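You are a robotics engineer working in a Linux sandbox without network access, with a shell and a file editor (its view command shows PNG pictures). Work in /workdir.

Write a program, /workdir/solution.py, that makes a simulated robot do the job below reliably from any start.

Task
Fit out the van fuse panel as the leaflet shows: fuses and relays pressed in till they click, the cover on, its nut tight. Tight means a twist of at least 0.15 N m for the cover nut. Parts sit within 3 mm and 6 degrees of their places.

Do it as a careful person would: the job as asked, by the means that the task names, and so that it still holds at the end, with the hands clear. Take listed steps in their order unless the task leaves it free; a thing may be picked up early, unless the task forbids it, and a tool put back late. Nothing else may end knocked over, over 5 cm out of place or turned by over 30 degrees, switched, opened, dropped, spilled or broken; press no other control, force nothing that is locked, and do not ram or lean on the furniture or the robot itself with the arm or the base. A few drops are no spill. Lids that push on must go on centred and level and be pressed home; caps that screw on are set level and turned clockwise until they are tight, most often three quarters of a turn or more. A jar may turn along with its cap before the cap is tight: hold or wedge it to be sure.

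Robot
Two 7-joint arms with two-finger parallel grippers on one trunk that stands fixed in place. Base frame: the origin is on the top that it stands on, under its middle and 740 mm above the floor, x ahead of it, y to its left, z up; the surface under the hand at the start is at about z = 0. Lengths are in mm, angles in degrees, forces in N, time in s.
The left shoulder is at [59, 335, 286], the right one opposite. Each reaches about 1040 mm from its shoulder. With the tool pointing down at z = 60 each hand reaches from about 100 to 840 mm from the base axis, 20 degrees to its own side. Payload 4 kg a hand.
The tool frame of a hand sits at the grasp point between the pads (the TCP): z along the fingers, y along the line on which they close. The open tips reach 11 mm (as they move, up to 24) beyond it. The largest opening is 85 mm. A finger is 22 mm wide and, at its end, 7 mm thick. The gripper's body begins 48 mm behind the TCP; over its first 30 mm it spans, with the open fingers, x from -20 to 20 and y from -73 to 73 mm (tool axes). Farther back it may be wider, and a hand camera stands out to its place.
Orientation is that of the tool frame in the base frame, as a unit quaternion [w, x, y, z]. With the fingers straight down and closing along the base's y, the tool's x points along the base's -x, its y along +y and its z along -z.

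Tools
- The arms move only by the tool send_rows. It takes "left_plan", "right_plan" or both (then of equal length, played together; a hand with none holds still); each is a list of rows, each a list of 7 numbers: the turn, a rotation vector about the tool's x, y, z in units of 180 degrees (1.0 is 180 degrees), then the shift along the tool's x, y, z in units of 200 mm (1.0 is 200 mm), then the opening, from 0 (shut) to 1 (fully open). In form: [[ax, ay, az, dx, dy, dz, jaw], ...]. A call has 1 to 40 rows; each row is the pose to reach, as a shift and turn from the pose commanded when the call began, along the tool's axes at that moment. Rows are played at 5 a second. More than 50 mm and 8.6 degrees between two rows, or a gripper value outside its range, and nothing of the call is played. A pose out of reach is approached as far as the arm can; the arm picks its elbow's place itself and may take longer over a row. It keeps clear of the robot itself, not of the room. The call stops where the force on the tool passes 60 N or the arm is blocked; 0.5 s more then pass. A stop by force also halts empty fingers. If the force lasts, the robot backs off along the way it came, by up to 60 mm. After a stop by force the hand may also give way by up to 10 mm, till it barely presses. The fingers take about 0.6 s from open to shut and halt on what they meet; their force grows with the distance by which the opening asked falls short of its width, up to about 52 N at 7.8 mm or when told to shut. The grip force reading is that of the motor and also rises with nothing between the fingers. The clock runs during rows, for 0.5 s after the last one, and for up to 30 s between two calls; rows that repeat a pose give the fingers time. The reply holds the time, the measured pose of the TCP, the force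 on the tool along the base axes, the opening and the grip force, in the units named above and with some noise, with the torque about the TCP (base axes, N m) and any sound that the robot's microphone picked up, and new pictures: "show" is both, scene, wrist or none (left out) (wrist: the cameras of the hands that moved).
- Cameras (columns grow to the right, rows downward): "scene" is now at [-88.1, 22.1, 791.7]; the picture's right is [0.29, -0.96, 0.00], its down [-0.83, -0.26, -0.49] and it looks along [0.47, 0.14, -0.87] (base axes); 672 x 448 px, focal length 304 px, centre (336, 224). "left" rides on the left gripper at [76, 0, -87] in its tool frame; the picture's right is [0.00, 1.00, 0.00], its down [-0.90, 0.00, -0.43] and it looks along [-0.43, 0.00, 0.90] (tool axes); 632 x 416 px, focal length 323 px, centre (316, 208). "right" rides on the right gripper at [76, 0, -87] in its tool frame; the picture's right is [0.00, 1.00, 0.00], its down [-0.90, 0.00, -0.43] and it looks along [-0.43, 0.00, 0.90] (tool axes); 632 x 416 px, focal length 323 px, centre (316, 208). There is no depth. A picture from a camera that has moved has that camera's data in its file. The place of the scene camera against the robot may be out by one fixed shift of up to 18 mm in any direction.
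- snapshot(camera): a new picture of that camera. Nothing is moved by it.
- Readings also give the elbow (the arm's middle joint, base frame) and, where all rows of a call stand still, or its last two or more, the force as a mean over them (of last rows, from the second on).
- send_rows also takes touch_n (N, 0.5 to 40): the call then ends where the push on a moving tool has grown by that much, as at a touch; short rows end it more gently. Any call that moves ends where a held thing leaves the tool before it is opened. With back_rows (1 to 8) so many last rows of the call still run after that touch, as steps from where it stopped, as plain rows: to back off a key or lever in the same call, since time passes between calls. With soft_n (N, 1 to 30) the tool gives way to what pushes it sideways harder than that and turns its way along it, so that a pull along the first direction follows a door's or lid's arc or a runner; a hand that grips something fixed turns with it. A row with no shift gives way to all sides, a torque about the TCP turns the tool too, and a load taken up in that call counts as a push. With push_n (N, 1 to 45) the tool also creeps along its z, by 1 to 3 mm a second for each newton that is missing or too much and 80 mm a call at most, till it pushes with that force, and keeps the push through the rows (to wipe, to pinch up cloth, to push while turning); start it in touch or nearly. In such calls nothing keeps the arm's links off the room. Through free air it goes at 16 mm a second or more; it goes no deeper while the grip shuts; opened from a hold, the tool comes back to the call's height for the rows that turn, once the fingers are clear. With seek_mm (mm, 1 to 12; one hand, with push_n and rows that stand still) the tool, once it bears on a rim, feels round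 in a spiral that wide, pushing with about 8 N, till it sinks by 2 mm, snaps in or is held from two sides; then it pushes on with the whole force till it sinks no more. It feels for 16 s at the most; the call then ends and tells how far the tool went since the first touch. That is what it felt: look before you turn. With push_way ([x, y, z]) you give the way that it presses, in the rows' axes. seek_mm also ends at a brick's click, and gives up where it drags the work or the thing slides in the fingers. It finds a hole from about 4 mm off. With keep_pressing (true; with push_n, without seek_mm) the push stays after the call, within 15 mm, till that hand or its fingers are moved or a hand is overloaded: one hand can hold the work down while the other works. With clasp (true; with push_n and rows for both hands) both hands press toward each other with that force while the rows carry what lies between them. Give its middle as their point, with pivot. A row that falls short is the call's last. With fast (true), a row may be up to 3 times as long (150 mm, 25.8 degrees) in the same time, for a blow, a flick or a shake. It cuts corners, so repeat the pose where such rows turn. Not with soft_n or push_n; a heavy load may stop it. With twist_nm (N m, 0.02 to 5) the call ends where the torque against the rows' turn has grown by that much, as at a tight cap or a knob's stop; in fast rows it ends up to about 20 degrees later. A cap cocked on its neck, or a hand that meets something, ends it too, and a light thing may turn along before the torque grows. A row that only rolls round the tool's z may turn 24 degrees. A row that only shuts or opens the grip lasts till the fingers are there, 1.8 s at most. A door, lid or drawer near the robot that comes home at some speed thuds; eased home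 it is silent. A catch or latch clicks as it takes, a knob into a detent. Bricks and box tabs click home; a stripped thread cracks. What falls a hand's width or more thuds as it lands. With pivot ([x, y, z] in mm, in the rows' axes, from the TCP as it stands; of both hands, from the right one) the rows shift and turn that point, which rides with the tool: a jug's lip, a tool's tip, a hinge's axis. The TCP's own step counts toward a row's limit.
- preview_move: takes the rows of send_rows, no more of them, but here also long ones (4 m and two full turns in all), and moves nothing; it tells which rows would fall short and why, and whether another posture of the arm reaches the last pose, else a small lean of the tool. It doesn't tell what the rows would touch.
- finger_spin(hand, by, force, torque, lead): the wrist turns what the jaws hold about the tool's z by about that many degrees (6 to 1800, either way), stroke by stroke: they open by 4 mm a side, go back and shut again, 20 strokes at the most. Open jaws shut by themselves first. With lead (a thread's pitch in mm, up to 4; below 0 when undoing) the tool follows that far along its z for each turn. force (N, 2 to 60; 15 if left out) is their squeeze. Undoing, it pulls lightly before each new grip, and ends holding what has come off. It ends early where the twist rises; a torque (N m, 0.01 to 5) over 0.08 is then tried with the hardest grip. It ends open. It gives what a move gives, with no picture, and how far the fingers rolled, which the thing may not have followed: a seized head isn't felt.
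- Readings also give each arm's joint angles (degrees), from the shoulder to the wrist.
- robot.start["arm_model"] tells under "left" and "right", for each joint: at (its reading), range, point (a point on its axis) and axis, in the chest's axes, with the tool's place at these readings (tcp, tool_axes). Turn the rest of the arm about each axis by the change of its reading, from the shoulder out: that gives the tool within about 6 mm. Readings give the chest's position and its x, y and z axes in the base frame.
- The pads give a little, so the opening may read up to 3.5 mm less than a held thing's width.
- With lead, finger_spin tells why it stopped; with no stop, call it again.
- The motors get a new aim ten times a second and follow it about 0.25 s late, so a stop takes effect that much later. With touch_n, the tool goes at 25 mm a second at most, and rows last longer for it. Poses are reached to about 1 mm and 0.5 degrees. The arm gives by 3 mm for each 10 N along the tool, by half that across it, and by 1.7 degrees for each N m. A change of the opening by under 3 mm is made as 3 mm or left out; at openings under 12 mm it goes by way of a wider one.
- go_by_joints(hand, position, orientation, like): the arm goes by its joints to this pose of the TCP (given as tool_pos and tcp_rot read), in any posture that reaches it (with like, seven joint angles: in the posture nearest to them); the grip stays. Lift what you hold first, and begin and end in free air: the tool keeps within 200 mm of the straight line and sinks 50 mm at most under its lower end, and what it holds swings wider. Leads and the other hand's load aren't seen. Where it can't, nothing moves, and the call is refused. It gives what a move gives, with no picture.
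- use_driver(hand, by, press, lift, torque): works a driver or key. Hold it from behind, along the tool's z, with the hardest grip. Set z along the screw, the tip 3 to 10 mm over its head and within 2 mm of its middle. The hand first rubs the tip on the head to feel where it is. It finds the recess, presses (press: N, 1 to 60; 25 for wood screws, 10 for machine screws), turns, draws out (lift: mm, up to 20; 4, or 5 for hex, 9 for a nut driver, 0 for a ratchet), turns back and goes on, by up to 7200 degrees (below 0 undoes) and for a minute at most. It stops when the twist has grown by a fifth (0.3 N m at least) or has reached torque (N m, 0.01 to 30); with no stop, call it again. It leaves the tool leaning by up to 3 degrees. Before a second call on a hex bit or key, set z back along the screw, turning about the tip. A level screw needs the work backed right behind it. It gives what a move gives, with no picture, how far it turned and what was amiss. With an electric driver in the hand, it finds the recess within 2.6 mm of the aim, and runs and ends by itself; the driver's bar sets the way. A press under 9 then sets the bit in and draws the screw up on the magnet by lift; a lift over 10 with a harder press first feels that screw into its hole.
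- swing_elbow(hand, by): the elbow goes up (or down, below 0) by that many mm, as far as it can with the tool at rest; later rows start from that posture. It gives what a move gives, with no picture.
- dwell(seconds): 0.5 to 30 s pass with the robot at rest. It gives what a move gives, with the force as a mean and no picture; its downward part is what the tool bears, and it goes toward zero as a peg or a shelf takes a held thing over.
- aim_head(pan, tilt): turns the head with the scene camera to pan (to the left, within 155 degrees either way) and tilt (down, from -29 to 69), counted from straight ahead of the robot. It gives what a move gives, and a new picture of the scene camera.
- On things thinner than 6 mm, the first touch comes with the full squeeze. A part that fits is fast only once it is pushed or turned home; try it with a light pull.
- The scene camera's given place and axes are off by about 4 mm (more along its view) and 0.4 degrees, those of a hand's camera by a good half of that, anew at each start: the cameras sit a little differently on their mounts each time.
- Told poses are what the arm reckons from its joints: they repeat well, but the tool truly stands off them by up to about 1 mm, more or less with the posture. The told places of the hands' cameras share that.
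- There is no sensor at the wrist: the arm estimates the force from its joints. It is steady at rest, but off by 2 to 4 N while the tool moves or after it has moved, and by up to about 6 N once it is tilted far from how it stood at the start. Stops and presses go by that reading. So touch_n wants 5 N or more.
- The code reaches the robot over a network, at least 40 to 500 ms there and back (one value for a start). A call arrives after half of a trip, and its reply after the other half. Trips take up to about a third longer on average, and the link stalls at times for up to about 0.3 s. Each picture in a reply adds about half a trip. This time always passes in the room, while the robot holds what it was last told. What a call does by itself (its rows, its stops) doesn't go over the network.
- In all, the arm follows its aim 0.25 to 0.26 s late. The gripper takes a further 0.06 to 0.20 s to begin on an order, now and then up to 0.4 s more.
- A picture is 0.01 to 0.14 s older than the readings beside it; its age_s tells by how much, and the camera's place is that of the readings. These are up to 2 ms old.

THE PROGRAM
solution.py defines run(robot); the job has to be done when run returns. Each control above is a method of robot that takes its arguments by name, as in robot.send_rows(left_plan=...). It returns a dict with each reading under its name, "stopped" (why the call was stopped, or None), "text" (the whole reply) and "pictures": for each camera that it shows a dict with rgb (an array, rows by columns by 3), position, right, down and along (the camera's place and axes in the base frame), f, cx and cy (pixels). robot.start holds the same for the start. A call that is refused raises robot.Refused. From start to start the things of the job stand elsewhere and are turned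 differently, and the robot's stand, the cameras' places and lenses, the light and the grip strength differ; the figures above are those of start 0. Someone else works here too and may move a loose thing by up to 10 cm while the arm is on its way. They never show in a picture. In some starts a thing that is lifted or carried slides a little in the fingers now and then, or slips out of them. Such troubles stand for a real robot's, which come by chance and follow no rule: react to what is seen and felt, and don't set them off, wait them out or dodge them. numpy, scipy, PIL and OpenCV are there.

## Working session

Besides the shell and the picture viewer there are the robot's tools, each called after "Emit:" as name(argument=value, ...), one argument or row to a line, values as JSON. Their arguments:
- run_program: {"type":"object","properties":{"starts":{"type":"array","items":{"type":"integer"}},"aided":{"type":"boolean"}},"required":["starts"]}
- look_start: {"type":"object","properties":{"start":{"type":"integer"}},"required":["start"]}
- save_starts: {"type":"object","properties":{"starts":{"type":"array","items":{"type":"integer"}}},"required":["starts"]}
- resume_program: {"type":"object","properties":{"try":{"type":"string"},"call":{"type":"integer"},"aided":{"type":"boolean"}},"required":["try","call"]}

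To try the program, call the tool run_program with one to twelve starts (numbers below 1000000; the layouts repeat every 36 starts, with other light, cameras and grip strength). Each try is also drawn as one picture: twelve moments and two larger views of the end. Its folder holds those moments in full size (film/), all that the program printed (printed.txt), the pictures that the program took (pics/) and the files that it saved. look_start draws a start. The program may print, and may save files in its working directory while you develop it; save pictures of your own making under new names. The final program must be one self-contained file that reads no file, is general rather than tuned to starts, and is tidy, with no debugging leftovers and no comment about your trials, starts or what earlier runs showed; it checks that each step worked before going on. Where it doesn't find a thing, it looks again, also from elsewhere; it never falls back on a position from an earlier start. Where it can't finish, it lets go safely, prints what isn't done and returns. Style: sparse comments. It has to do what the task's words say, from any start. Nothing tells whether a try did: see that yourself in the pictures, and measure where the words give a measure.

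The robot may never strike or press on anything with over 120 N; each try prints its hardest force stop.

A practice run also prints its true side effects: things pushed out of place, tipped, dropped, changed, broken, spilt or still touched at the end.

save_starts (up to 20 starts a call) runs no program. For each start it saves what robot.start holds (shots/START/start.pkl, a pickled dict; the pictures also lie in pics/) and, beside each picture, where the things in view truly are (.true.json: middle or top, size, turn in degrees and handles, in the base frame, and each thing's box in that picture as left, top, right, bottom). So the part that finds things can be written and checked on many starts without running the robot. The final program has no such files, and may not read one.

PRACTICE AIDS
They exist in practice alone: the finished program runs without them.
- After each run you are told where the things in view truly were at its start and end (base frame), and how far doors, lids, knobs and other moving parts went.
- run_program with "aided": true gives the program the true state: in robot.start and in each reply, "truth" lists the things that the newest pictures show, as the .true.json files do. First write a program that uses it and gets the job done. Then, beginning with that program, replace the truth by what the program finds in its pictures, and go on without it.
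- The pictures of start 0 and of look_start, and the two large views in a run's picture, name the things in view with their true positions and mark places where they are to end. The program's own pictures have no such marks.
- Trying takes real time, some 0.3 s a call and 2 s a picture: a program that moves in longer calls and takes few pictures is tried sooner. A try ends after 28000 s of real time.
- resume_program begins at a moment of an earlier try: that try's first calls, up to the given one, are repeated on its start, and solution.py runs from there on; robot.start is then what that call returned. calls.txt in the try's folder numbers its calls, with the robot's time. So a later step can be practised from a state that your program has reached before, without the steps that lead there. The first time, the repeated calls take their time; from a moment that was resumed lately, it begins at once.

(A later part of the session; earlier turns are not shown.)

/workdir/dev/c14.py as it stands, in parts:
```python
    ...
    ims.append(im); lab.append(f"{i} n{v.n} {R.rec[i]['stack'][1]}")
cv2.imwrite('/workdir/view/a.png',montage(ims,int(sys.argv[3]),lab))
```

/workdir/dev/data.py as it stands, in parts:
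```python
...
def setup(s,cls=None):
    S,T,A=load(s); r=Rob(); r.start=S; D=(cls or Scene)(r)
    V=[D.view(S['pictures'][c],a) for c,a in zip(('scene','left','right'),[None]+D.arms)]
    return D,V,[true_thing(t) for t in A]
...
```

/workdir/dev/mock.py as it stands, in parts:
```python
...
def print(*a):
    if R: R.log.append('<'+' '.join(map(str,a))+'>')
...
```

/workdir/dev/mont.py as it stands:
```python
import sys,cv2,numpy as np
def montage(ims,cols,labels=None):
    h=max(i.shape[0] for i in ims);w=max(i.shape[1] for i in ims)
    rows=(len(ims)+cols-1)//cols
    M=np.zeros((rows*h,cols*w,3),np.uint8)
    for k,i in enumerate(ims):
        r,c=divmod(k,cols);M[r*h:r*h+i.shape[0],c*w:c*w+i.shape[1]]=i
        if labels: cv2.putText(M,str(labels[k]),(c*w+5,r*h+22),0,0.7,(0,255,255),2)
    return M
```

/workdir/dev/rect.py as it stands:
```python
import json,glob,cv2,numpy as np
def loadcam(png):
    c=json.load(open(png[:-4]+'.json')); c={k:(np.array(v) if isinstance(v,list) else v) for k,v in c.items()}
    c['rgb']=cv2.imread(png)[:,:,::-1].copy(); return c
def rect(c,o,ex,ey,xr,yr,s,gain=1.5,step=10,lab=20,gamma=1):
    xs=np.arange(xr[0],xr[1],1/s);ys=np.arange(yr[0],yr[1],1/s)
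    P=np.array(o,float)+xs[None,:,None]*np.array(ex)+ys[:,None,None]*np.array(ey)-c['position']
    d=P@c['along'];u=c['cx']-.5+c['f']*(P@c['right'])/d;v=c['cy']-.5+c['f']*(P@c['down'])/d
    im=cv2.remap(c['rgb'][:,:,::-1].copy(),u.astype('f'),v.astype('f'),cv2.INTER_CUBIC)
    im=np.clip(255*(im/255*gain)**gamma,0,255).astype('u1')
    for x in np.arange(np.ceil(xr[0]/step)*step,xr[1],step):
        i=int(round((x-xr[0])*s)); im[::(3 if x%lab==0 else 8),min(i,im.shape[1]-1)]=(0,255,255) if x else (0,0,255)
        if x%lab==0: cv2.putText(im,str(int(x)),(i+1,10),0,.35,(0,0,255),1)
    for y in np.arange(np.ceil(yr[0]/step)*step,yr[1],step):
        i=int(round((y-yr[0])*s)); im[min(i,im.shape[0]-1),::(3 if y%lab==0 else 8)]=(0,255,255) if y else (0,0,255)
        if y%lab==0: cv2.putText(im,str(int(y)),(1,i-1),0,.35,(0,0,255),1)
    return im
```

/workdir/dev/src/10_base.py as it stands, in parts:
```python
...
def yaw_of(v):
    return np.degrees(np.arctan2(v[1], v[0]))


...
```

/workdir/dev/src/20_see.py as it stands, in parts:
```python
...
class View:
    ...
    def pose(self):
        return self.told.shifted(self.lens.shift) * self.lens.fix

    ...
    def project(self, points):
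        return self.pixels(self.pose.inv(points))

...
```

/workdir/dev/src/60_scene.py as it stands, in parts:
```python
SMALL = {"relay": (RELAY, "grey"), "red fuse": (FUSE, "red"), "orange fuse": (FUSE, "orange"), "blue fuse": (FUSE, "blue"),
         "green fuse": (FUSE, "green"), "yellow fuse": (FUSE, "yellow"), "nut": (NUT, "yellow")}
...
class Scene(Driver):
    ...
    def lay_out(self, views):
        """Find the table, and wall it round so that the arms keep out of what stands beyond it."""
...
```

```bash
cd /workdir; ls runs | tail -30; ls runs/021_start1 runs/021_start1/film; cat dev/exp/common.py dev/exp/d1.py dev/p.py dev/mk.sh
```

```text
003_start1
004_start3
005_start3
006_start3
007_start3
008_start3
009_start3
010_start3
011_start3
012_start3
013_start3
014_start3
015_start3
016_start3
017_start3
018_start3
019_start3
020_start3
021_start1
021_start22
runs/021_start1:
calls.txt
film
film.png
pics
printed.txt
records.pkl
solution.py

runs/021_start1/film:
00_0s.png
01_52s.png
02_97s.png
03_158s.png
04_225s.png
05_320s.png
06_444s.png
07_620s.png
08_809s.png
09_1003s.png
10_1174s.png
11_1317s.png

import pickle
np.set_printoptions(precision=2, suppress=True, linewidth=200)
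def true_thing(t):
    n=t["name"]; c=np.array(t["centre"]); d=turn(Z,t["yaw"])@X
    if "holder" in n:
        m=FUSE_HOLDER if "fuse" in n else RELAY_HOLDER
        return Thing(n,m,flat(c[0],c[1],t["yaw"]),9,1)
    if n=="fuse cover": return Thing("cover",COVER,flat(c[0],c[1],t["yaw"],c[2]-18),9,1)
    if n=="cover nut": return Thing("nut",NUT,flat(c[0],c[1],0,c[2]),9,1)
    if n=="leaflet": return Thing(n,LEAFLET,flat(c[0],c[1],t["yaw"]),9,1)
    m=RELAY if "relay" in n else FUSE; n="relay" if "relay" in n else n
    mid=m.boxes[1].half[2]
    if t["tilt"]<45: return Thing(n,m,flat(c[0],c[1],t["yaw"],c[2]+mid),9,1)
    p=c-d*mid; p[2]=m.body.half[0]
    return Thing(n,m,frame(p,-d,np.cross(-d,Z)),9,1)
def postures(D,arm,poses,opening=None,near=None,without=(),fingers=True,other=True):
    Q,_=arm.chain.postures(poses[:1])
    if not len(Q): return None
    room=D.room(without); o=D.other(arm); ob=o.balls(o.q)[0] if other else None
    good=posture_gap(arm,Q,room,ob,opening,fingers=fingers)>12
    cur=Q; slack=arm.chain.slack(Q)
    for p in poses[1:]:
        cur,ok=arm.chain.settle(cur,p.p,p.R); good&=ok&(posture_gap(arm,cur,room,ob,opening,fingers=False)>8); slack=np.minimum(slack,arm.chain.slack(cur))
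    if not good.any(): return None
    cost=np.abs(Q-(arm.q if near is None else near)).max(1)+3*np.maximum(0,20-slack)+0.1*np.abs(Q-arm.q).sum(1)
    cost[~good]=1e9
    return Q[cost.argmin()],cost.min()
def rep(D,arm,tag,r=None):
    print(tag,arm.name,'pos',arm.pose.p,'off',arm.aim.inv(arm.pose.p),'F',arm.force,'w',arm.width, (r or {}).get(arm.name+'_finger_force'),'t',(r or {}).get('clock'),(r or {}).get('stopped'))
    if r: 
        extra=[l for l in r['text'].split('\n') if not any(l.startswith(k) for k in('left_','right_','clock','chest','head pan','picture'))]
        if extra: print('   ',' | '.join(extra)[:600])
def tr(D,arm,n):
    r=D.call('snapshot',camera=arm.name)
    for t in r.get('truth',[]):
        if n in t['name'] and 'holder' not in t['name']: print('   ',t['name'],t['centre'],t['yaw'],t['tilt'],arm.pose.p)
def best(D,arm,options,opening=None):
    res=[(postures(D,arm,ps,opening),ps) for ps in options]
    res=[(q[1],k,q[0],ps) for k,(q,ps) in enumerate(res) if q]
    return min(res)[1:]

import time as _time
_Fitter=Fitter
def _yawerr(a,b,sym): return (yaw_of(a)-yaw_of(b)+sym/2)%sym-sym/2
class Fitter(_Fitter):
    clock=0; ncall=0; truth=[]
    def call(self,control,**a):
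        try: r=super().call(control,**a)
        except Failed as e:
            self.say('REFUSED',e,{k:np.round(v,1) for k,v in a.items() if k in('like','position')},[x.q for x in self.arms]); raise
        self.clock=r.get('clock',self.clock); self.ncall+=1
        if r.get('truth') is not None and r.get('pictures'): self.truth=r['truth']
        extra=[l for l in r.get('text','').split('\n') if 'joints allow' not in l and not any(l.startswith(k) for k in('left_','right_','clock','chest','head pan','picture')) and l.strip()]
        if r.get('stopped') or (extra and control!='snapshot') or 'push_n' in a:
            h=a.get('hand') or ('left' if 'left_plan' in a else 'right'); arm=self.arms[HANDS.index(h)]
            self.say('   .',control,h,{k:v for k,v in a.items() if k.endswith(('_n','_mm'))},'p',arm.pose.p,'F',arm.force,'w',arm.width,'|',' | '.join(extra).replace('the force on the tool changed by as much as was asked; the commanded pose now lies on the row\'s line, as far along as the tool got','touch')[:300])
        return r
    def say(self,*a): print(f'[{self.ncall} {self.clock:.0f}s]',*a)
    def err(self,t):
        T=[true_thing(x) for x in self.truth if x['name']!='brown fuse']
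        T=[x for x in T if x.name==t.name]
        if not T: return 'no truth'
        x=min(T,key=lambda x:norm(x.pose.p-t.pose.p))
        ax=2 if t.model in(FUSE,RELAY) and abs(x.pose.R[2,2])<0.7 else 0
        return f'd {t.pose.p-x.pose.p} yaw {_yawerr(t.pose.R[:,ax],x.pose.R[:,ax],360 if ax==2 else 180):.1f}'
    def listing(self):
        for t in self.things:
            if not t.fitted: self.say('      ',t.name,t.pose.p,f'up {t.pose.R[2].round(1)} sharp {t.sharp:.2f} fit {t.fit:.2f}',self.err(t))
    def survey(self):
        self.truth=self.robot.start.get('truth',[])
        t=_time.process_time(); super().survey(); self.truth=self.robot.start.get('truth',[])
        self.say('survey cpu',_time.process_time()-t,'panel',self.panel.pose.p,yaw_of(self.panel.pose.R[:,0]))
        for l in [self.head]+[a.lens for a in self.arms]: self.say('   fix',l.fix.p,np.degrees(l.fix.rotvec))
        self.listing()
    def fit(self,name,slot):
        self.say('=== FIT',name,slot); super().fit(name,slot)
    def grasp(self,plan,thing):
        self.say('grasp',thing.name,plan.arm.name,f'cost {plan.cost:.0f} tilt {np.degrees(np.arccos(-plan.end.R[2,2].clip(-1,1))):.0f} open {plan.index:.0f} sharp {thing.sharp:.2f} fit {thing.fit:.2f} up {thing.pose.R[2].round(1)}',thing.pose.p,self.err(thing))
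        super().grasp(plan,thing); self.say('   width',plan.arm.width)
    def gauge(self,view,doubt):
        a=view.arm; g=a.grip; view.mask(fingers=False)
        sc=view.trace(a.held.model.outline,view.tool*g,grid(*[np.linspace(-0.8,0.8,5)]*2)@view.tool.R.T[::2]).max()
        super().gauge(view,doubt); h=a.grip
        self.say('gauge',a.name,f'score {sc:.2f}',*(('SLID',h.p-g.p,np.degrees(Pose(R=h.R@g.R.T).rotvec)) if h is not g else ()),'w',a.width,'| vs truth',self.err(a.held))
    def study(self,name,point):
        self.say('STUDY',name,point); super().study(name,point)
        for t in self.named(name): self.say('      ',t.name,t.pose.p,f'up {t.pose.R[2].round(2)} sharp {t.sharp:.2f} fit {t.fit:.2f} studied {t.studied}',self.err(t))
    def press(self,arm,thing): self.say('PRESS'); return super().press(arm,thing)
    def scan(self): self.say('SCAN'); super().scan(); self.listing()
    def panel_in(self,view):
        p=super().panel_in(view); d=self.panel.pose.inv*p
        self.say('panel_in',d.p,np.degrees(d.rotvec[2]).round(2)); return p
    def hand_over(self,giver,grips,doubt):
        self.say('hand_over',giver.name); super().hand_over(giver,grips,doubt); self.say('   width',self.other(giver).width)
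    def insert(self,stroke,seek):
        self.say('insert',stroke.arm.name); super().insert(stroke,seek); self.say('   done')
    def put_down(self,arm): self.say('PUT_DOWN',arm.name); super().put_down(arm)
    def lose(self,arm): self.say('LOSE',arm.name); super().lose(arm); self.listing()
    def park(self,arm,avoid): self.say('park',arm.name); super().park(arm,avoid)
    def look_at(self,point,*a,**k): self.say('look_at',np.array(point)); return super().look_at(point,*a,**k)
    def tighten(self,nut): self.say('tighten'); super().tighten(nut)
    records=[]
    def view(self,picture,arm=None):
        v=super().view(picture,arm)
        pic=dict(picture); pic['rgb']=cv2.imencode('.png',np.ascontiguousarray(picture['rgb']))[1]
        P=lambda p:None if p is None else (p.p,p.R)
        import sys; f=sys._getframe(1); stack=[]
        while f and len(stack)<4: stack.append(f.f_code.co_name); f=f.f_back
        self.records.append(dict(n=self.ncall,pic=pic,arm=arm and arm.name,stack=stack,truth=self.truth,slot=getattr(self,'slot',None),
            shift=self.head.shift.copy(),fixes=[P(l.fix) for l in [self.head]+[a.lens for a in self.arms]],
            arms=[dict(q=a.q,pose=P(a.pose),width=a.width,grip=P(a.grip),held=a.held and self.things.index(a.held)) for a in self.arms],
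            things=[dict(name=t.name,pose=P(t.pose),sharp=t.sharp,fit=t.fit,fitted=t.fitted,studied=t.studied) for t in self.things],table=self.table))
        return v
_run=run
def run(robot):
    try: _run(robot)
    finally: pickle.dump(Fitter.records,open('records.pkl','wb'))
import sys,re,glob
f=glob.glob(f'/workdir/runs/{sys.argv[1]}*/printed.txt')[0]
last=None; out=[]
for l in open(f):
    l=l.rstrip(); m=re.search(r'\| hardest press of base, trunk or arm so far: (\d+) N',l)
    new=m and m.group(1)!=last
    if m: last=m.group(1)
    l=re.sub(r'\| hardest press of base, trunk or arm so far: \d+ N ?','',l); l=re.sub(r'\| stops so far: \d+(, the hardest at \d+ N)? ?','',l)
    l=l.replace(' (the readings are from after the stop); the commanded pose is now the measured one','')
    if new: l+=f' <<<PRESS {last}'
    if '   . ' in l and not new and '|' not in l and 'push_n' not in l: continue
    if len(sys.argv)>2 and re.search(sys.argv[2],l): continue
    print(l[:210])
#!/bin/bash
# mk.sh exp  -> solution.py = src + common + exp
cd /workdir; cat dev/src/[1-8]*.py dev/exp/common.py dev/exp/$1.py > solution.py
```

View /workdir/start0/pics/000_scene.png

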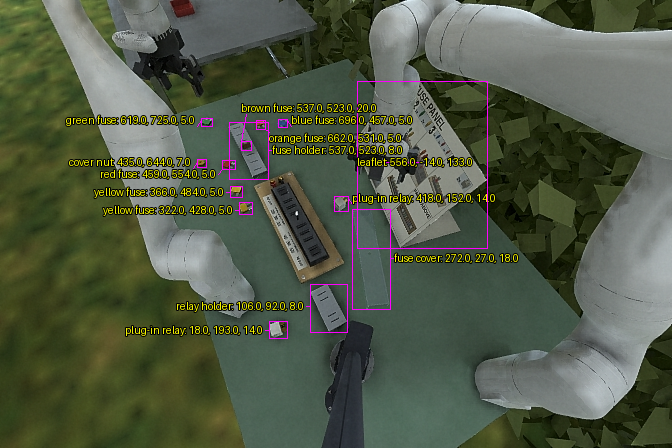

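View /workdir/runs/021_start1/film.png

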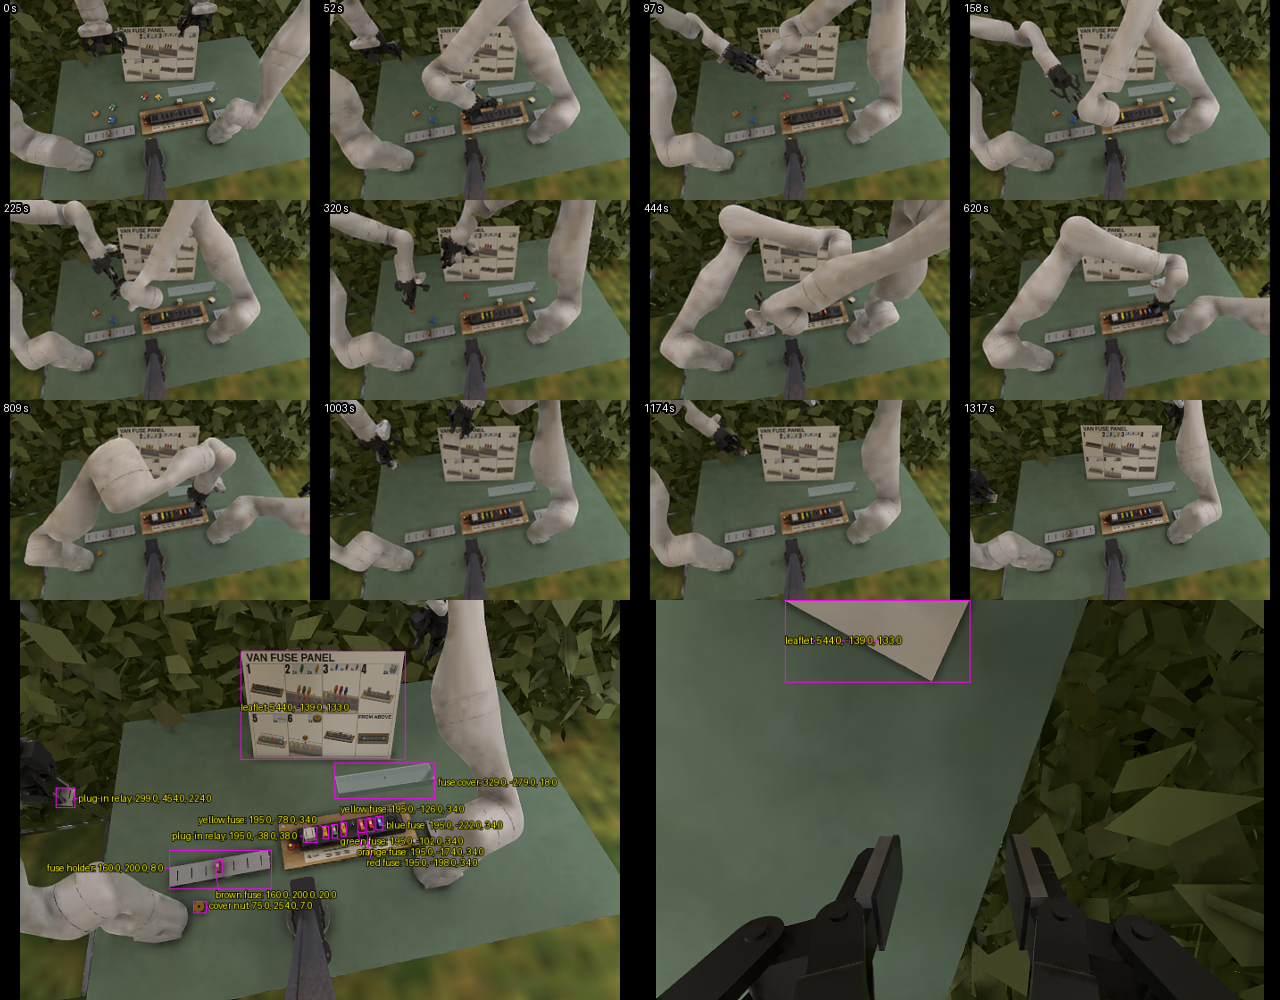

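```bash
cd /workdir; python3 dev/p.py 021_start1 'park|panel_in|width|look_at' | grep -n -E 'PRESS [0-9]|blocked|passed|leant|outside|stray|get through|REFUSED' | cut -c1-260 | head -50
```

```text
48:[111 263s]    . go_by_joints right {} p [ 624.  -194.6  313.9] F [-2.8 -1.7 -0.2] w 42.8 | stopped (right hand): the force on the tool passed its limit at 76 N
49:the right arm didn't get through: stopped (right hand): the force on the tool passed its limit at 76 N; trying again
50:[112 265s]    . go_by_joints right {} p [ 630.6 -169.5  313.9] F [-0.5 -3.3 -1. ] w 42.8 | stopped (right hand): the force on the tool passed its limit at 78 N
51:the right arm didn't get through: stopped (right hand): the force on the tool passed its limit at 78 N; trying again
52:[113 268s]    . go_by_joints right {} p [ 612.9 -150.6  305.4] F [-1.7  0.2  1.4] w 42.8 | stopped (right hand): the force on the tool passed its limit at 73 N
53:the right arm didn't get through: stopped (right hand): the force on the tool passed its limit at 73 N; trying again
54:[114 270s]    . go_by_joints right {} p [ 615.6 -135.2  296.7] F [-2.4 -2.3  0.9] w 42.8 | stopped (right hand): the force on the tool passed its limit at 60 N
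55:the right arm didn't get through: stopped (right hand): the force on the tool passed its limit at 60 N; trying again
56:[115 272s]    . go_by_joints right {} p [ 636.4 -123.1  295. ] F [-2.1 -0.8  1. ] w 42.8 | stopped (right hand): the force on the tool passed its limit at 65 N
57:the right arm didn't get through: stopped (right hand): the force on the tool passed its limit at 65 N; trying again
58:[116 275s]    . go_by_joints right {} p [611.4 -55.3 297.8] F [-4.4  0.2  0.9] w 42.8 | stopped (right hand): the force on the tool passed its limit at 60 N
59:the right arm didn't get through: stopped (right hand): the force on the tool passed its limit at 60 N; trying again
60:[117 277s]    . go_by_joints right {} p [617.2 -13.1 331. ] F [-5.2 -0.7  1.9] w 42.8 | stopped (right hand): the force on the tool passed its limit at 60 N
61:the right arm didn't get through: stopped (right hand): the force on the tool passed its limit at 60 N; trying again
62:[118 279s]    . go_by_joints right {} p [629.1  19.9 357. ] F [-5.7 -1.6 -2.7] w 42.8 | stopped (right hand): the force on the tool passed its limit at 72 N
63:the right arm didn't get through: stopped (right hand): the force on the tool passed its limit at 72 N; trying again
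64:[119 282s]    . go_by_joints right {} p [640.4  62.8 372.3] F [-8.6 -0.3  2.4] w 43.6 | stopped (right hand): the force on the tool passed its limit at 60 N
65:the right arm didn't get through: stopped (right hand): the force on the tool passed its limit at 60 N; trying again
156:[408 978s] REFUSED go_by_joints was refused: it found no way there; nothing moved {'position': array([ 175.7, -151.2,  129. ]), 'like': array([  17.2,   60. ,  -79.7,  115. , -105.2,  -40.1, -121.2])} [array([ 
157:[409 982s] REFUSED go_by_joints was refused: it found no way there; nothing moved {'position': array([ 175.7, -151.2,  129. ]), 'like': array([  17.2,   60. ,  -79.7,  115. , -105.2,  -40.1, -121.2])} [array([ 
158:[423 1013s]    . go_by_joints right {} p [622.9   3.5 330. ] F [-1.2 -0.8  1. ] w 41.5 | stopped (right hand): the force on the tool passed its limit at 97 N
159:[424 1016s]    . go_by_joints right {} p [638.  -75.2 297.7] F [ 0.2  2.2 -3. ] w 41.5 | stopped (right hand): the force on the tool passed its limit at 73 N
160:[427 1021s]    . go_by_joints right {} p [ 637.9 -100.8  289.6] F [ 1.5  0.3 -3.1] w 41.5 | the right forearm leant on something, up to 94 N | stopped (right hand): the force on the tool passed its limit at 72 
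161:[427 1021s] REFUSED go_by_joints was refused: it found no way there; nothing moved {'position': array([641.6, -92.6, 290.3]), 'like': array([ 39. ,  44.6,  19.1,  47.3,   6.3,  85.4, -13.5])} [array([  15.9,   
162:[427 1021s] REFUSED go_by_joints was refused: it found no way there; nothing moved {'position': array([639.5, -96.8, 289.2]), 'like': array([ 41. ,  44.3,  24.5,  48.9,   2.7,  84.4, -15.2])} [array([  15.9,   
165:the right arm didn't get through: None; trying again
167:[459 1082s]    . go_by_joints left {} p [626.8 117.5 326.8] F [-3.1  1.9  2.7] w 28.1 | stopped (left hand): the force on the tool passed its limit at 66 N
169:[466 1096s] REFUSED go_by_joints was refused: it found no way there; nothing moved {'position': array([195.8, 406.6, 110.4]), 'like': array([ -53.2,   51.8,  -61.4,  124.3, -144.7,  -78. ,  142.7])} [array([ -4
171:[471 1113s]    . go_by_joints right {} p [ 668.7 -188.1  233.3] F [-1.6 -0.5  0.1] w 41.5 | the right wrist leant on something, up to 29 N | stopped (right hand): the arm was blocked; the commanded pose is now 
172:[476 1124s] REFUSED go_by_joints was refused: it found no way there; nothing moved {'position': array([497.4, 446.6,  59.2]), 'like': array([-37.4,  36.4, -11.9, 119.7, -49.1,  17.6,  -4.6])} [array([ -38. ,   
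173:[483 1139s]    . go_by_joints right {} p [ 673.3 -188.5  235.4] F [-0.6  0.4 -0.7] w 41.5 | the right wrist leant on something, up to 62 N | stopped (right hand): the arm was blocked (hand on something outside)
174:the right arm didn't get through: stopped (right hand): the arm was blocked (hand on something outside); the commanded pose is now the measured one; trying again
175:[484 1142s]    . go_by_joints right {} p [ 672.1 -194.9  236.6] F [-1.3  1.2 -0.5] w 41.5 | the right wrist leant on something, up to 20 N | stopped (right hand): the arm was blocked; the commanded pose is now 
176:the right arm didn't get through: stopped (right hand): the arm was blocked; the commanded pose is now the measured one; trying again
177:[485 1144s]    . go_by_joints right {} p [ 672.5 -191.8  241.9] F [-0.9  0.   0.1] w 41.5 | the right wrist leant on something, up to 89 N | stopped (right hand): the arm was blocked (hand on something outside)
178:the right arm didn't get through: stopped (right hand): the arm was blocked (hand on something outside); the commanded pose is now the measured one; trying again
179:[486 1147s]    . go_by_joints right {} p [ 679.1 -175.5  240.4] F [-0.8 -0.9  1.1] w 41.5 | the right wrist leant on something, up to 24 N | stopped (right hand): the arm was blocked (hand on something outside)
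180:the right arm didn't get through: stopped (right hand): the arm was blocked (hand on something outside); the commanded pose is now the measured one; trying again
181:[487 1150s]    . go_by_joints right {} p [ 688.5 -150.7  243. ] F [-3.4 -1.   2.6] w 42.8 | the right wrist leant on something, up to 39 N | stopped (right hand): the arm was blocked; the commanded pose is now 
182:the right arm didn't get through: stopped (right hand): the arm was blocked; the commanded pose is now the measured one; trying again
183:[488 1153s]    . go_by_joints right {} p [ 686.9 -153.   243.7] F [-3.4 -1.5  1.5] w 42.4 | the right wrist leant on something, up to 43 N | stopped (right hand): the arm was blocked; the commanded pose is now 
184:the right arm didn't get through: stopped (right hand): the arm was blocked; the commanded pose is now the measured one; trying again
185:[489 1155s]    . go_by_joints right {} p [ 691.8 -157.2  246.1] F [-5.3 -0.9  0. ] w 42.4 | the right wrist leant on something, up to 25 N | stopped (right hand): the arm was blocked (hand on something outside)
186:the right arm didn't get through: stopped (right hand): the arm was blocked (hand on something outside); the commanded pose is now the measured one; trying again
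187:[490 1158s]    . go_by_joints right {} p [ 694.6 -159.4  248.3] F [-4.8 -0.1 -0.7] w 42.4 | the right wrist leant on something, up to 48 N | stopped (right hand): the arm was blocked (hand on something outside)
188:the right arm didn't get through: stopped (right hand): the arm was blocked (hand on something outside); the commanded pose is now the measured one; trying again
189:[491 1160s]    . go_by_joints right {} p [ 697.  -163.8  250.9] F [-1.7 -1.7  0.2] w 42.0 | the right wrist leant on something, up to 54 N | stopped (right hand): the arm was blocked (hand on something outside)
190:the right arm didn't get through: stopped (right hand): the arm was blocked (hand on something outside); the commanded pose is now the measured one; trying again
191:[492 1165s]    . go_by_joints right {} p [ 760.8 -228.4  306.7] F [-10.6  11.2 -10.8] w 42.0 | the right wrist leant on something, up to 831 N | stopped (right hand): the arm was blocked (hand on something outs
192:the right arm didn't get through: stopped (right hand): the arm was blocked (hand on something outside); the commanded pose is now the measured one; trying again
```

```bash
cd /workdir; sed -n 108,122p runs/021_start1/calls.txt | cut -c1-400; grep -n -A3 '^\[111 ' runs/021_start1/printed.txt | cut -c1-600; cat dev/data.py dev/dl.py dev/c20.py
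```

```text
108 256.5 s go_by_joints
109 259.6 s go_by_joints
110 261.5 s go_by_joints
111 263.4 s go_by_joints
112 265.3 s go_by_joints
113 267.9 s go_by_joints
114 270.4 s go_by_joints
115 272.5 s go_by_joints
116 274.8 s go_by_joints
117 277.0 s go_by_joints
118 279.2 s go_by_joints
119 281.8 s go_by_joints
120 284.6 s go_by_joints
121 285.7 s go_by_joints
122 289.5 s go_by_joints
70:[111 263s]    . go_by_joints right {} p [ 624.  -194.6  313.9] F [-2.8 -1.7 -0.2] w 42.8 | stops so far: 1, the hardest at 76 N | stopped (right hand): the force on the tool passed its limit at 76 N (the readings are from after the stop); the commanded pose is now the measured one
71-the right arm didn't get through: stopped (right hand): the force on the tool passed its limit at 76 N (the readings are from after the stop); the commanded pose is now the measured one; trying again
72-[112 265s]    . go_by_joints right {} p [ 630.6 -169.5  313.9] F [-0.5 -3.3 -1. ] w 42.8 | stops so far: 2, the hardest at 78 N | stopped (right hand): the force on the tool passed its limit at 78 N (the readings are from after the stop); the commanded pose is now the measured one
73-the right arm didn't get through: stopped (right hand): the force on the tool passed its limit at 78 N (the readings are from after the stop); the commanded pose is now the measured one; trying again
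from dl import *
exec(open('/workdir/dev/exp/common.py').read())
def load(s):
    st=pickle.load(open(f'/workdir/shots/{s}/start.pkl','rb'))
    T={c:json.load(open(f'/workdir/shots/{s}/pics/000_{c}.true.json'))['things'] for c in ('scene','left','right')}
    allt={}
    for c in T:
        for t in T[c]: allt[(t['name'],tuple(t['centre']))]=t
    return st,T,list(allt.values())
def panel_guess(things):
    h=[t for t in things if t['name']=='fuse holder']; r=[t for t in things if t['name']=='relay holder']
    return h,r
class Rob:
    class Refused(Exception): pass
def setup(s,cls=None):
    S,T,A=load(s); r=Rob(); r.start=S; D=(cls or Scene)(r)
    V=[D.view(S['pictures'][c],a) for c,a in zip(('scene','left','right'),[None]+D.arms)]
    return D,V,[true_thing(t) for t in A]
def yawerr(a,b,sym): return (yaw_of(a)-yaw_of(b)+sym/2)%sym-sym/2
def boxes(im,v,things,col,s=1):
    for t in things:
        bs=t.model.boxes
        if t.model is LEAFLET: segs=[(np.array((x,y,0.)),np.array((x,38,265.))) for x in(-210,210) for y in(-96,96)]+[(np.array((-210,y,z)),np.array((210,y,z))) for y,z in((96,0.),(-96,0.),(38,265.))]
        else: segs=[e[:2] for b in (bs if t.model in(FUSE,RELAY) else [t.model.body]) for e in b.edges()]
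        for a,b in segs:
            P=t.pose(np.array([a,b]))
            if v.pose.inv(P)[:,2].min()<20: continue
            uv=((v.project(P)+.5)*s-.5)*16
            cv2.line(im,*[tuple(int(c) for c in np.clip(u,-99999,99999)) for u in uv],col,1,cv2.LINE_AA,4)
    return im
def pic(v,s=1): return cv2.resize(np.clip(v.colour[:,:,::-1]*110,0,255).astype('u1'),None,fx=s,fy=s,interpolation=cv2.INTER_CUBIC)
MODELS={**{k:v[0] for k,v in SMALL.items()},**{k:v[0] for k,v in LARGE.items()}}
class Replay:
    def __init__(self,run,cls=None):
        d=glob.glob(f'/workdir/runs/{run}*')[0]; self.s=int(d.split('start')[-1]); self.rec=pickle.load(open(d+'/records.pkl','rb'))
        r=Rob(); r.start=load(self.s%36)[0]; self.D=(cls or Fitter)(r)
    def at(self,i,fixes=None):
        r=self.rec[i]; D=self.D; D.things=[]
        for t in r['things']:
            x=Thing(t['name'],MODELS[t['name']],Pose(*t['pose']),t['sharp'],t['fit']); x.fitted=t['fitted']; x.studied=t.get('studied',False); D.things.append(x)
        for l,f in zip([D.head]+[a.lens for a in D.arms],fixes or r['fixes']): l.fix=Pose(*f)
        D.head.shift=r.get('shift',np.zeros(3))
        for a,s in zip(D.arms,r['arms']):
            a.q,a.pose,a.width=s['q'],Pose(*s['pose']),s['width']; a.aim=a.pose; a.held=None if s['held'] is None else D.things[s['held']]; a.grip=s['grip'] and Pose(*s['grip'])
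        if r['table'] is not None and D.cells is None and i>5:
            D.table=r['table']; D.cells=CELLS[D.inset(CELLS)>0]; D.seen=np.zeros(len(D.cells))
        D.slot=r['slot']; pic=dict(r['pic']); pic['rgb']=cv2.imdecode(pic['rgb'],1)
        v=D.view(pic,r['arm'] and D.arms[HANDS.index(r['arm'])]); v.truth=r['truth']; v.n=r['n']; v.raw=Pose(pic['position'],v.told.R); return v
import glob,json,pickle,sys,os
sys.path.insert(0,'/workdir/dev')
from mont import montage
from rect import loadcam,rect
for _f in sorted(glob.glob('/workdir/dev/src/*.py')): exec(compile(open(_f).read(),_f,'exec'))
np.set_printoptions(precision=2,suppress=True,linewidth=200)
def draw(view,items,s=2,gain=1.5,crop=None,col=(0,0,255)):
    im=cv2.resize(np.clip(view.rgb[:,:,::-1]*gain,0,255).astype('u1'),None,fx=s,fy=s,interpolation=cv2.INTER_CUBIC)
    al=[]
    for shape,pose in items:
        seen,_=shape.visible(pose.inv(view.pose.p)); P=pose(shape.points[seen]);
        uv=(view.project(P)+.5)*s-.5; al.append(uv)
        for u,v in uv:
            if 0<=u<im.shape[1]-1 and 0<=v<im.shape[0]-1: im[int(round(v)),int(round(u))]=col; im[int(round(v))+0,int(round(u))+(s>2)]=col
    if crop:
        c=np.vstack(al).mean(0).astype(int) if len(np.vstack(al)) else (0,0)
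        im=cv2.getRectSubPix(im,(crop,crop),(float(c[0]),float(c[1])))
    return im
from data import *
R=Replay(sys.argv[1]); v=R.at(12); D=R.D
print(D.table.round().tolist(), cv2.minAreaRect(D.table))
```

```bash
cd /workdir; python3 dev/p.py 021_start22 'park|panel_in|width|look_at' | grep -n -E 'PRESS [0-9]|blocked|passed|leant|outside|stray|get through|REFUSED' | cut -c1-260 | head -30; cat dev/mock.py; ls shots | head -50
```

```text
2:[14 34s]    . go_by_joints right {} p [ 361.6 -293.   205.4] F [1.  1.  0.4] w 85.1 | the right wrist leant on something, up to 22 N | stopped (right hand): the arm was blocked; the commanded pose is now the me
3:[15 36s]    . go_by_joints right {} p [ 263.4 -251.8  124.5] F [ 1.8  1.  -1.2] w 85.1 | the right wrist leant on something, up to 11 N 
37:the left arm didn't get through: stopped (left hand): the held thing left the tool; the commanded pose is now the measured one; trying again
52:the right arm didn't get through: None; trying again
53:[79 186s]    . go_by_joints right {} p [ 566.3 -347.   417.7] F [-2.   1.9 -3. ] w 47.6 | stopped (right hand): the arm was blocked (hand on something outside); the commanded pose is now the measured one
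54:the right arm didn't get through: stopped (right hand): the arm was blocked (hand on something outside); the commanded pose is now the measured one; trying again
55:[80 190s]    . go_by_joints right {} p [ 601.1 -334.2  437.5] F [2.5 6.6 3.9] w 47.9 | stopped (right hand): the arm was blocked (hand on something outside); the commanded pose is now the measured one
56:the right arm didn't get through: stopped (right hand): the arm was blocked (hand on something outside); the commanded pose is now the measured one; trying again
60:[89 211s]    . go_by_joints right {} p [ 626.1 -289.9  434.8] F [-2.   5.5  2. ] w 47.6 | stopped (right hand): the arm was blocked (hand on something outside); the commanded pose is now the measured one
61:the right arm didn't get through: stopped (right hand): the arm was blocked (hand on something outside); the commanded pose is now the measured one; trying again
63:[92 215s]    . go_by_joints right {} p [ 631.1 -282.2  434.1] F [-0.3  3.4 -0.5] w 47.6 | stopped (right hand): the arm was blocked (hand on something outside); the commanded pose is now the measured one
65:[93 219s]    . go_by_joints right {} p [ 634.6 -177.   415.3] F [-0.6  9.5  1.4] w 48.7 | stopped (right hand): the arm was blocked (hand on something outside); the commanded pose is now the measured one
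66:the right arm didn't get through: stopped (right hand): the arm was blocked (hand on something outside); the commanded pose is now the measured one; trying again
124:the left arm didn't get through: stopped (left hand): the held thing left the tool; the commanded pose is now the measured one; trying again
175:[406 982s] REFUSED go_by_joints was refused: it found no way there; nothing moved {'position': array([  86.6, -530.6,  108.5]), 'like': array([ 92.7,  70.5,  22.6,  29.9, -26.7,  52.1, 100.6])} [array([ 70.5,  
176:[407 984s] REFUSED go_by_joints was refused: it found no way there; nothing moved {'position': array([  86.6, -530.6,  108.5]), 'like': array([ 92.7,  70.5,  22.6,  29.9, -26.7,  52.1, 100.6])} [array([ 81.3,  
177:[408 986s] REFUSED go_by_joints was refused: it found no way there; nothing moved {'position': array([  86.6, -530.6,  108.5]), 'like': array([ 92.7,  70.5,  22.6,  29.9, -26.7,  52.1, 100.6])} [array([ 86.4,  
181:[417 1011s]    . go_by_joints right {} p [ 382.2 -156.4  202.2] F [ 0.2  1.8 -0.5] w 36.1 | the right wrist leant on something, up to 43 N | stopped (right hand): the arm was blocked; the commanded pose is now 
182:the right arm didn't get through: stopped (right hand): the arm was blocked; the commanded pose is now the measured one; trying again
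184:[418 1015s]    . go_by_joints right {} p [433.2 -68.  112.1] F [-0.8 -0.1  1.2] w 36.1 | the right wrist leant on something, up to 7 N 
212:the right arm didn't get through: stopped (right hand): the held thing left the tool; the commanded pose is now the measured one; trying again
from data import *
import time,traceback
class MockRobot:
    class Refused(Exception): pass
    def __init__(self,s):
        self.start,_,A=load(s); self.truth=[true_thing(t) for t in A if t['name']!='brown fuse']
        self.ch={h:Chain(self.start,h) for h in HANDS}
        self.q={h:np.array(self.start[h+'_joint angles'],float) for h in HANDS}
        self.pose={h:self.ch[h].tool(self.q[h]) for h in HANDS}
        self.w={h:85.2 for h in HANDS}; self.t=0; self.n=0; self.pics=0; self.F=None; self.log=[]; self.worst=99; self.spins=0
    def reply(self,text='',stopped=None):
        r={'text':text,'stopped':stopped,'clock':self.t}; self.n+=1
        for h in HANDS:
            x,y,z,w=Rotation.from_matrix(self.pose[h].R).as_quat()
            r.update({h+'_tool_pos':self.pose[h].p,h+'_tcp_rot':[w,x,y,z],h+'_joint angles':self.q[h].copy(),h+'_width':self.w[h],h+'_wrist_force':[0,0,0]})
        return r
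    def send_rows(self,left_plan=None,right_plan=None,**o):
        h='left' if left_plan else 'right'; rows=left_plan or right_plan; P=self.pose[h]
        assert len(rows)<=40,len(rows)
        for r in rows:
            T=P*Pose(np.array(r[3:6])*200,Rotation.from_rotvec(np.array(r[:3])*np.pi).as_matrix())
            Q,ok=self.ch[h].settle([self.q[h]],T.p,T.R)
            if not ok[0]:
                if self.ch[h].slack(Q)[0]<-3 or self.ch[h].tool(Q[0]).apart(T)[0]>2: self.log.append(f'SHORT {h} slack {self.ch[h].slack(Q)[0]:.0f}'); break
            self.q[h]=Q[0]; self.pose[h]=T
        self.t+=len(rows)*0.2+0.5
        jaw=rows[-1][6]*85.2; arm=self.F.arms[HANDS.index(h)]
        near=[t for t in self.F.things if t.model in FITS and norm(t.pose(t.model.body.middle)-self.pose[h]((0,0,20)))<(60 if t.model is COVER else 24) and not (t.fitted and t.model is not NUT)]
        self.w[h]=jaw
        if arm.held: self.w[h]=max(jaw,span(arm.held.model,arm.grip))
        elif near: 
            t=min(near,key=lambda t:norm(t.pose.p-self.pose[h]((0,0,20)))); self.w[h]=max(jaw,span(t.model,self.pose[h].inv*t.pose))
        return self.reply('heard: snap' if 'push_n' in o else '')
    def go_by_joints(self,hand,position,orientation,like):
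        w,*v=orientation; T=Pose(position,Rotation.from_quat([*v,w]).as_matrix())
        self.t+=1+np.abs(like-self.q[hand]).max()/50
        self.q[hand]=np.array(like); self.pose[hand]=T
        return self.reply()
    def finger_spin(self,hand,**k):
        self.spins+=1; self.w[hand]=36; return self.reply(stopped='twist' if self.spins>2 else None)
class Mock(Fitter):
    def look(self,arm=None):
        self.robot.pics+=1
        class V: pass
        v=V(); v.arm=arm; return v
    def notice(self,view):
        for t in self.things: t.sure=True
    def gauge(self,view,doubt): pass
    def panel_in(self,view): return self.panel.pose
    def survey(self):
        V=[self.view(self.robot.start['pictures'][c],a) for c,a in zip(('scene','left','right'),[None]+self.arms)]
        self.lay_out(V); self.chart(V,LARGE); self.seen[:]=1
        T=self.robot.truth; names={t.name for t in T}
        P=self.panel; yaw=round(yaw_of(P.pose.R[:,0])/45)*45; P.pose=flat(*P.pose.p[:2],yaw)
        for t in T:
            if t.name in('fuse holder','relay holder'): P.pose=t.pose*Pose(R=np.eye(3)) ; P.pose=flat(*t.pose.p[:2],yaw)*Pose((350 if 'fuse' in t.name else -260,35,0))
        self.things=[P]+T
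        if 'leaflet' not in names: self.chart(V,['leaflet'])
        for n,x in (('fuse holder',-350),('relay holder',260)):
            if n not in names: self.things.append(Thing(n,LARGE[n][0],P.pose*Pose((x,-35,0)),9,1))
        for arm in self.arms: self.move(arm,arm.aim.shifted(120*Z))
        for arm in self.arms: self.look_at(self.panel.pose((0, 0, BLOCK_TOP)), 270, self.panel.pose(PANEL.corners), (), [arm])
    def find(self,name,near):
        if not self.named(name): raise Stuck('hidden')
    def grasp(self,plan,thing):
        self.robot.log.append(f'{plan.arm.name[0].upper()}{plan.cost:.0f}/t{np.degrees(np.arccos(-plan.end.R[2,2].clip(-1,1))):.0f}/w{plan.index-span(thing.model,plan.end.inv*thing.pose):.0f}'); super().grasp(plan,thing)
    def put_down(self,arm): self.robot.log.append('PUT'); super().put_down(arm)
    def park(self,arm,avoid): self.robot.log.append('p'); super().park(arm,avoid)
    def plan_meeting(self,g,grips):
        s=super().plan_meeting(g,grips); self.robot.log.append(f'm{(s.end*g.grip).p[2]:.0f}'); return s
    def plan_turning(self,nut):
        s=super().plan_turning(nut); self.robot.log.append(f'sweep{s.index}'); return s
    def feel(self,arm,point):
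        return super().feel(arm,point)
    def insert(self,stroke,seek): self.robot.log.append(f'i{stroke.arm.name[0].upper()}{stroke.cost:.0f}'); super().insert(stroke,seek)
def print(*a):
    if R: R.log.append('<'+' '.join(map(str,a))+'>')
import builtins,data,dl
dl.print=print
R=None
if __name__=='__main__':
  for s in eval(sys.argv[1]):
    R=MockRobot(s); F=Mock(R); R.F=F; t0=time.time()
    try:
        F.survey()
        for step in STEPS:
            R.log.append('| '+step[0][:3])
            try: F.fit(*step)
            except Stuck as e:
                R.log.append(f'STUCK({e})')
                for a in F.arms:
                    if a.held: F.things.remove(a.held); a.held=None
        F.secure(); F.retire()
    except Exception as e: R.log.append('EXC '+traceback.format_exc()[-700:])
    builtins.print(s,f'cpu {time.time()-t0:.0f}s sim {R.t:.0f}s calls {R.n} pics {R.pics}',' '.join(R.log)[:1500],flush=True)
0
1
10
11
12
13
14
15
16
17
18
19
2
20
21
22
23
24
25
26
27
28
29
3
30
31
32
33
34
35
4
5
6
7
8
9
```

```bash
cd /workdir/dev; export OMP_NUM_THREADS=1 OPENBLAS_NUM_THREADS=1; cat > c21.py <<'EOF'
from data import *
ims=[]
for s in eval(sys.argv[1]):
    D,V,T=setup(s)
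    D.lay_out(V)
    v=V[0]
    im=np.ascontiguousarray(np.clip(v.rgb[:,:,::-1]*1.3,0,255).astype('u1'))
    P=np.c_[D.table,np.zeros(len(D.table))]
    cv2.polylines(im,[np.round(v.project(P)).astype(np.int32)],True,(0,0,255),1)
    cv2.putText(im,str(s),(5,25),0,0.9,(0,255,255),2)
    ims.append(cv2.resize(im,(448,299),interpolation=cv2.INTER_AREA))
    m,sz,yaw=cv2.minAreaRect(D.table)
    L=[t for t in T if t.name=='leaflet']
    print(s,np.round(m),np.round(sz),round(yaw,1),'leaflet',L and (L[0].pose.p.round(),round(yaw_of(L[0].pose.R[:,0]))), 'far parts', max(t.pose.p[0] for t in T if t.name in SMALL).round())
while len(ims)%4: ims.append(ims[0]*0)
cv2.imwrite('/workdir/view/a.png',np.vstack([np.hstack(ims[i:i+4]) for i in range(0,len(ims),4)]))
EOF
python3 c21.py 'range(0,20)'
```

```text
0 [370. 181.] [1304.  825.] 44.0 leaflet (array([556., -14.,   0.]), -146) far parts 690.0
1 [ 310. -160.] [1280.  820.] 90.0 leaflet (array([ 536., -124.,    0.]), -99) far parts 352.0
2 [361. 191.] [1312.  834.] 45.0 leaflet (array([679., 105.,   0.]), -129) far parts 727.0
3 [280. -60.] [1280.  840.] 90.0 leaflet (array([581., -92.,   0.]), -97) far parts 411.0
4 [381. 171.] [1312.  834.] 45.0 leaflet (array([649.,  25.,   0.]), -131) far parts 740.0
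5 [360. -28.] [1160.  864.] 0.0 leaflet (array([ 412., -344.,    0.]), 180) far parts 835.0
6 [ 350. -190.] [1260.  820.] 90.0 leaflet (array([ 611., -103.,    0.]), -90) far parts 450.0
7 [390. -38.] [ 884. 1100.] 90.0 leaflet (array([ 366., -330.,    0.]), -175) far parts 778.0
8 [ 300. -150.] [1300.  840.] 90.0 leaflet (array([538., -26.,   0.]), -85) far parts 374.0
9 [371. 181.] [1312.  834.] 45.0 leaflet (array([564.,  -1.,   0.]), -133) far parts 645.0
10 [ 340. -160.] [ 840. 1280.] 0.0 leaflet (array([ 617., -146.,    0.]), -86) far parts 375.0
11 [ 350. -248.] [1304.  820.] 90.0 leaflet (array([ 626., -157.,    0.]), -94) far parts 427.0
12 [381. 171.] [1312.  834.] 45.0 leaflet (array([627.,  36.,   0.]), -132) far parts 648.0
13 [381. 171.] [1311.  834.] 45.0 leaflet (array([532., -27.,   0.]), -133) far parts 673.0
14 [376. 166.] [1298.  834.] 45.0 leaflet (array([646., 104.,   0.]), -128) far parts 625.0
15 [371. 181.] [1312.  834.] 45.0 leaflet (array([605., -18.,   0.]), -137) far parts 713.0
16 [ 290. -150.] [1300.  820.] 90.0 leaflet (array([ 581., -102.,    0.]), -95) far parts 372.0
17 [ 350. -210.] [1260.  820.] 90.0 leaflet (array([ 631., -154.,    0.]), -91) far parts 414.0
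18 [ 330. -190.] [1260.  820.] 90.0 leaflet (array([ 631., -158.,    0.]), -90) far parts 408.0
19 [ 330. -200.] [ 820. 1280.] 0.0 leaflet (array([ 636., -268.,    0.]), -94) far parts 392.0
```

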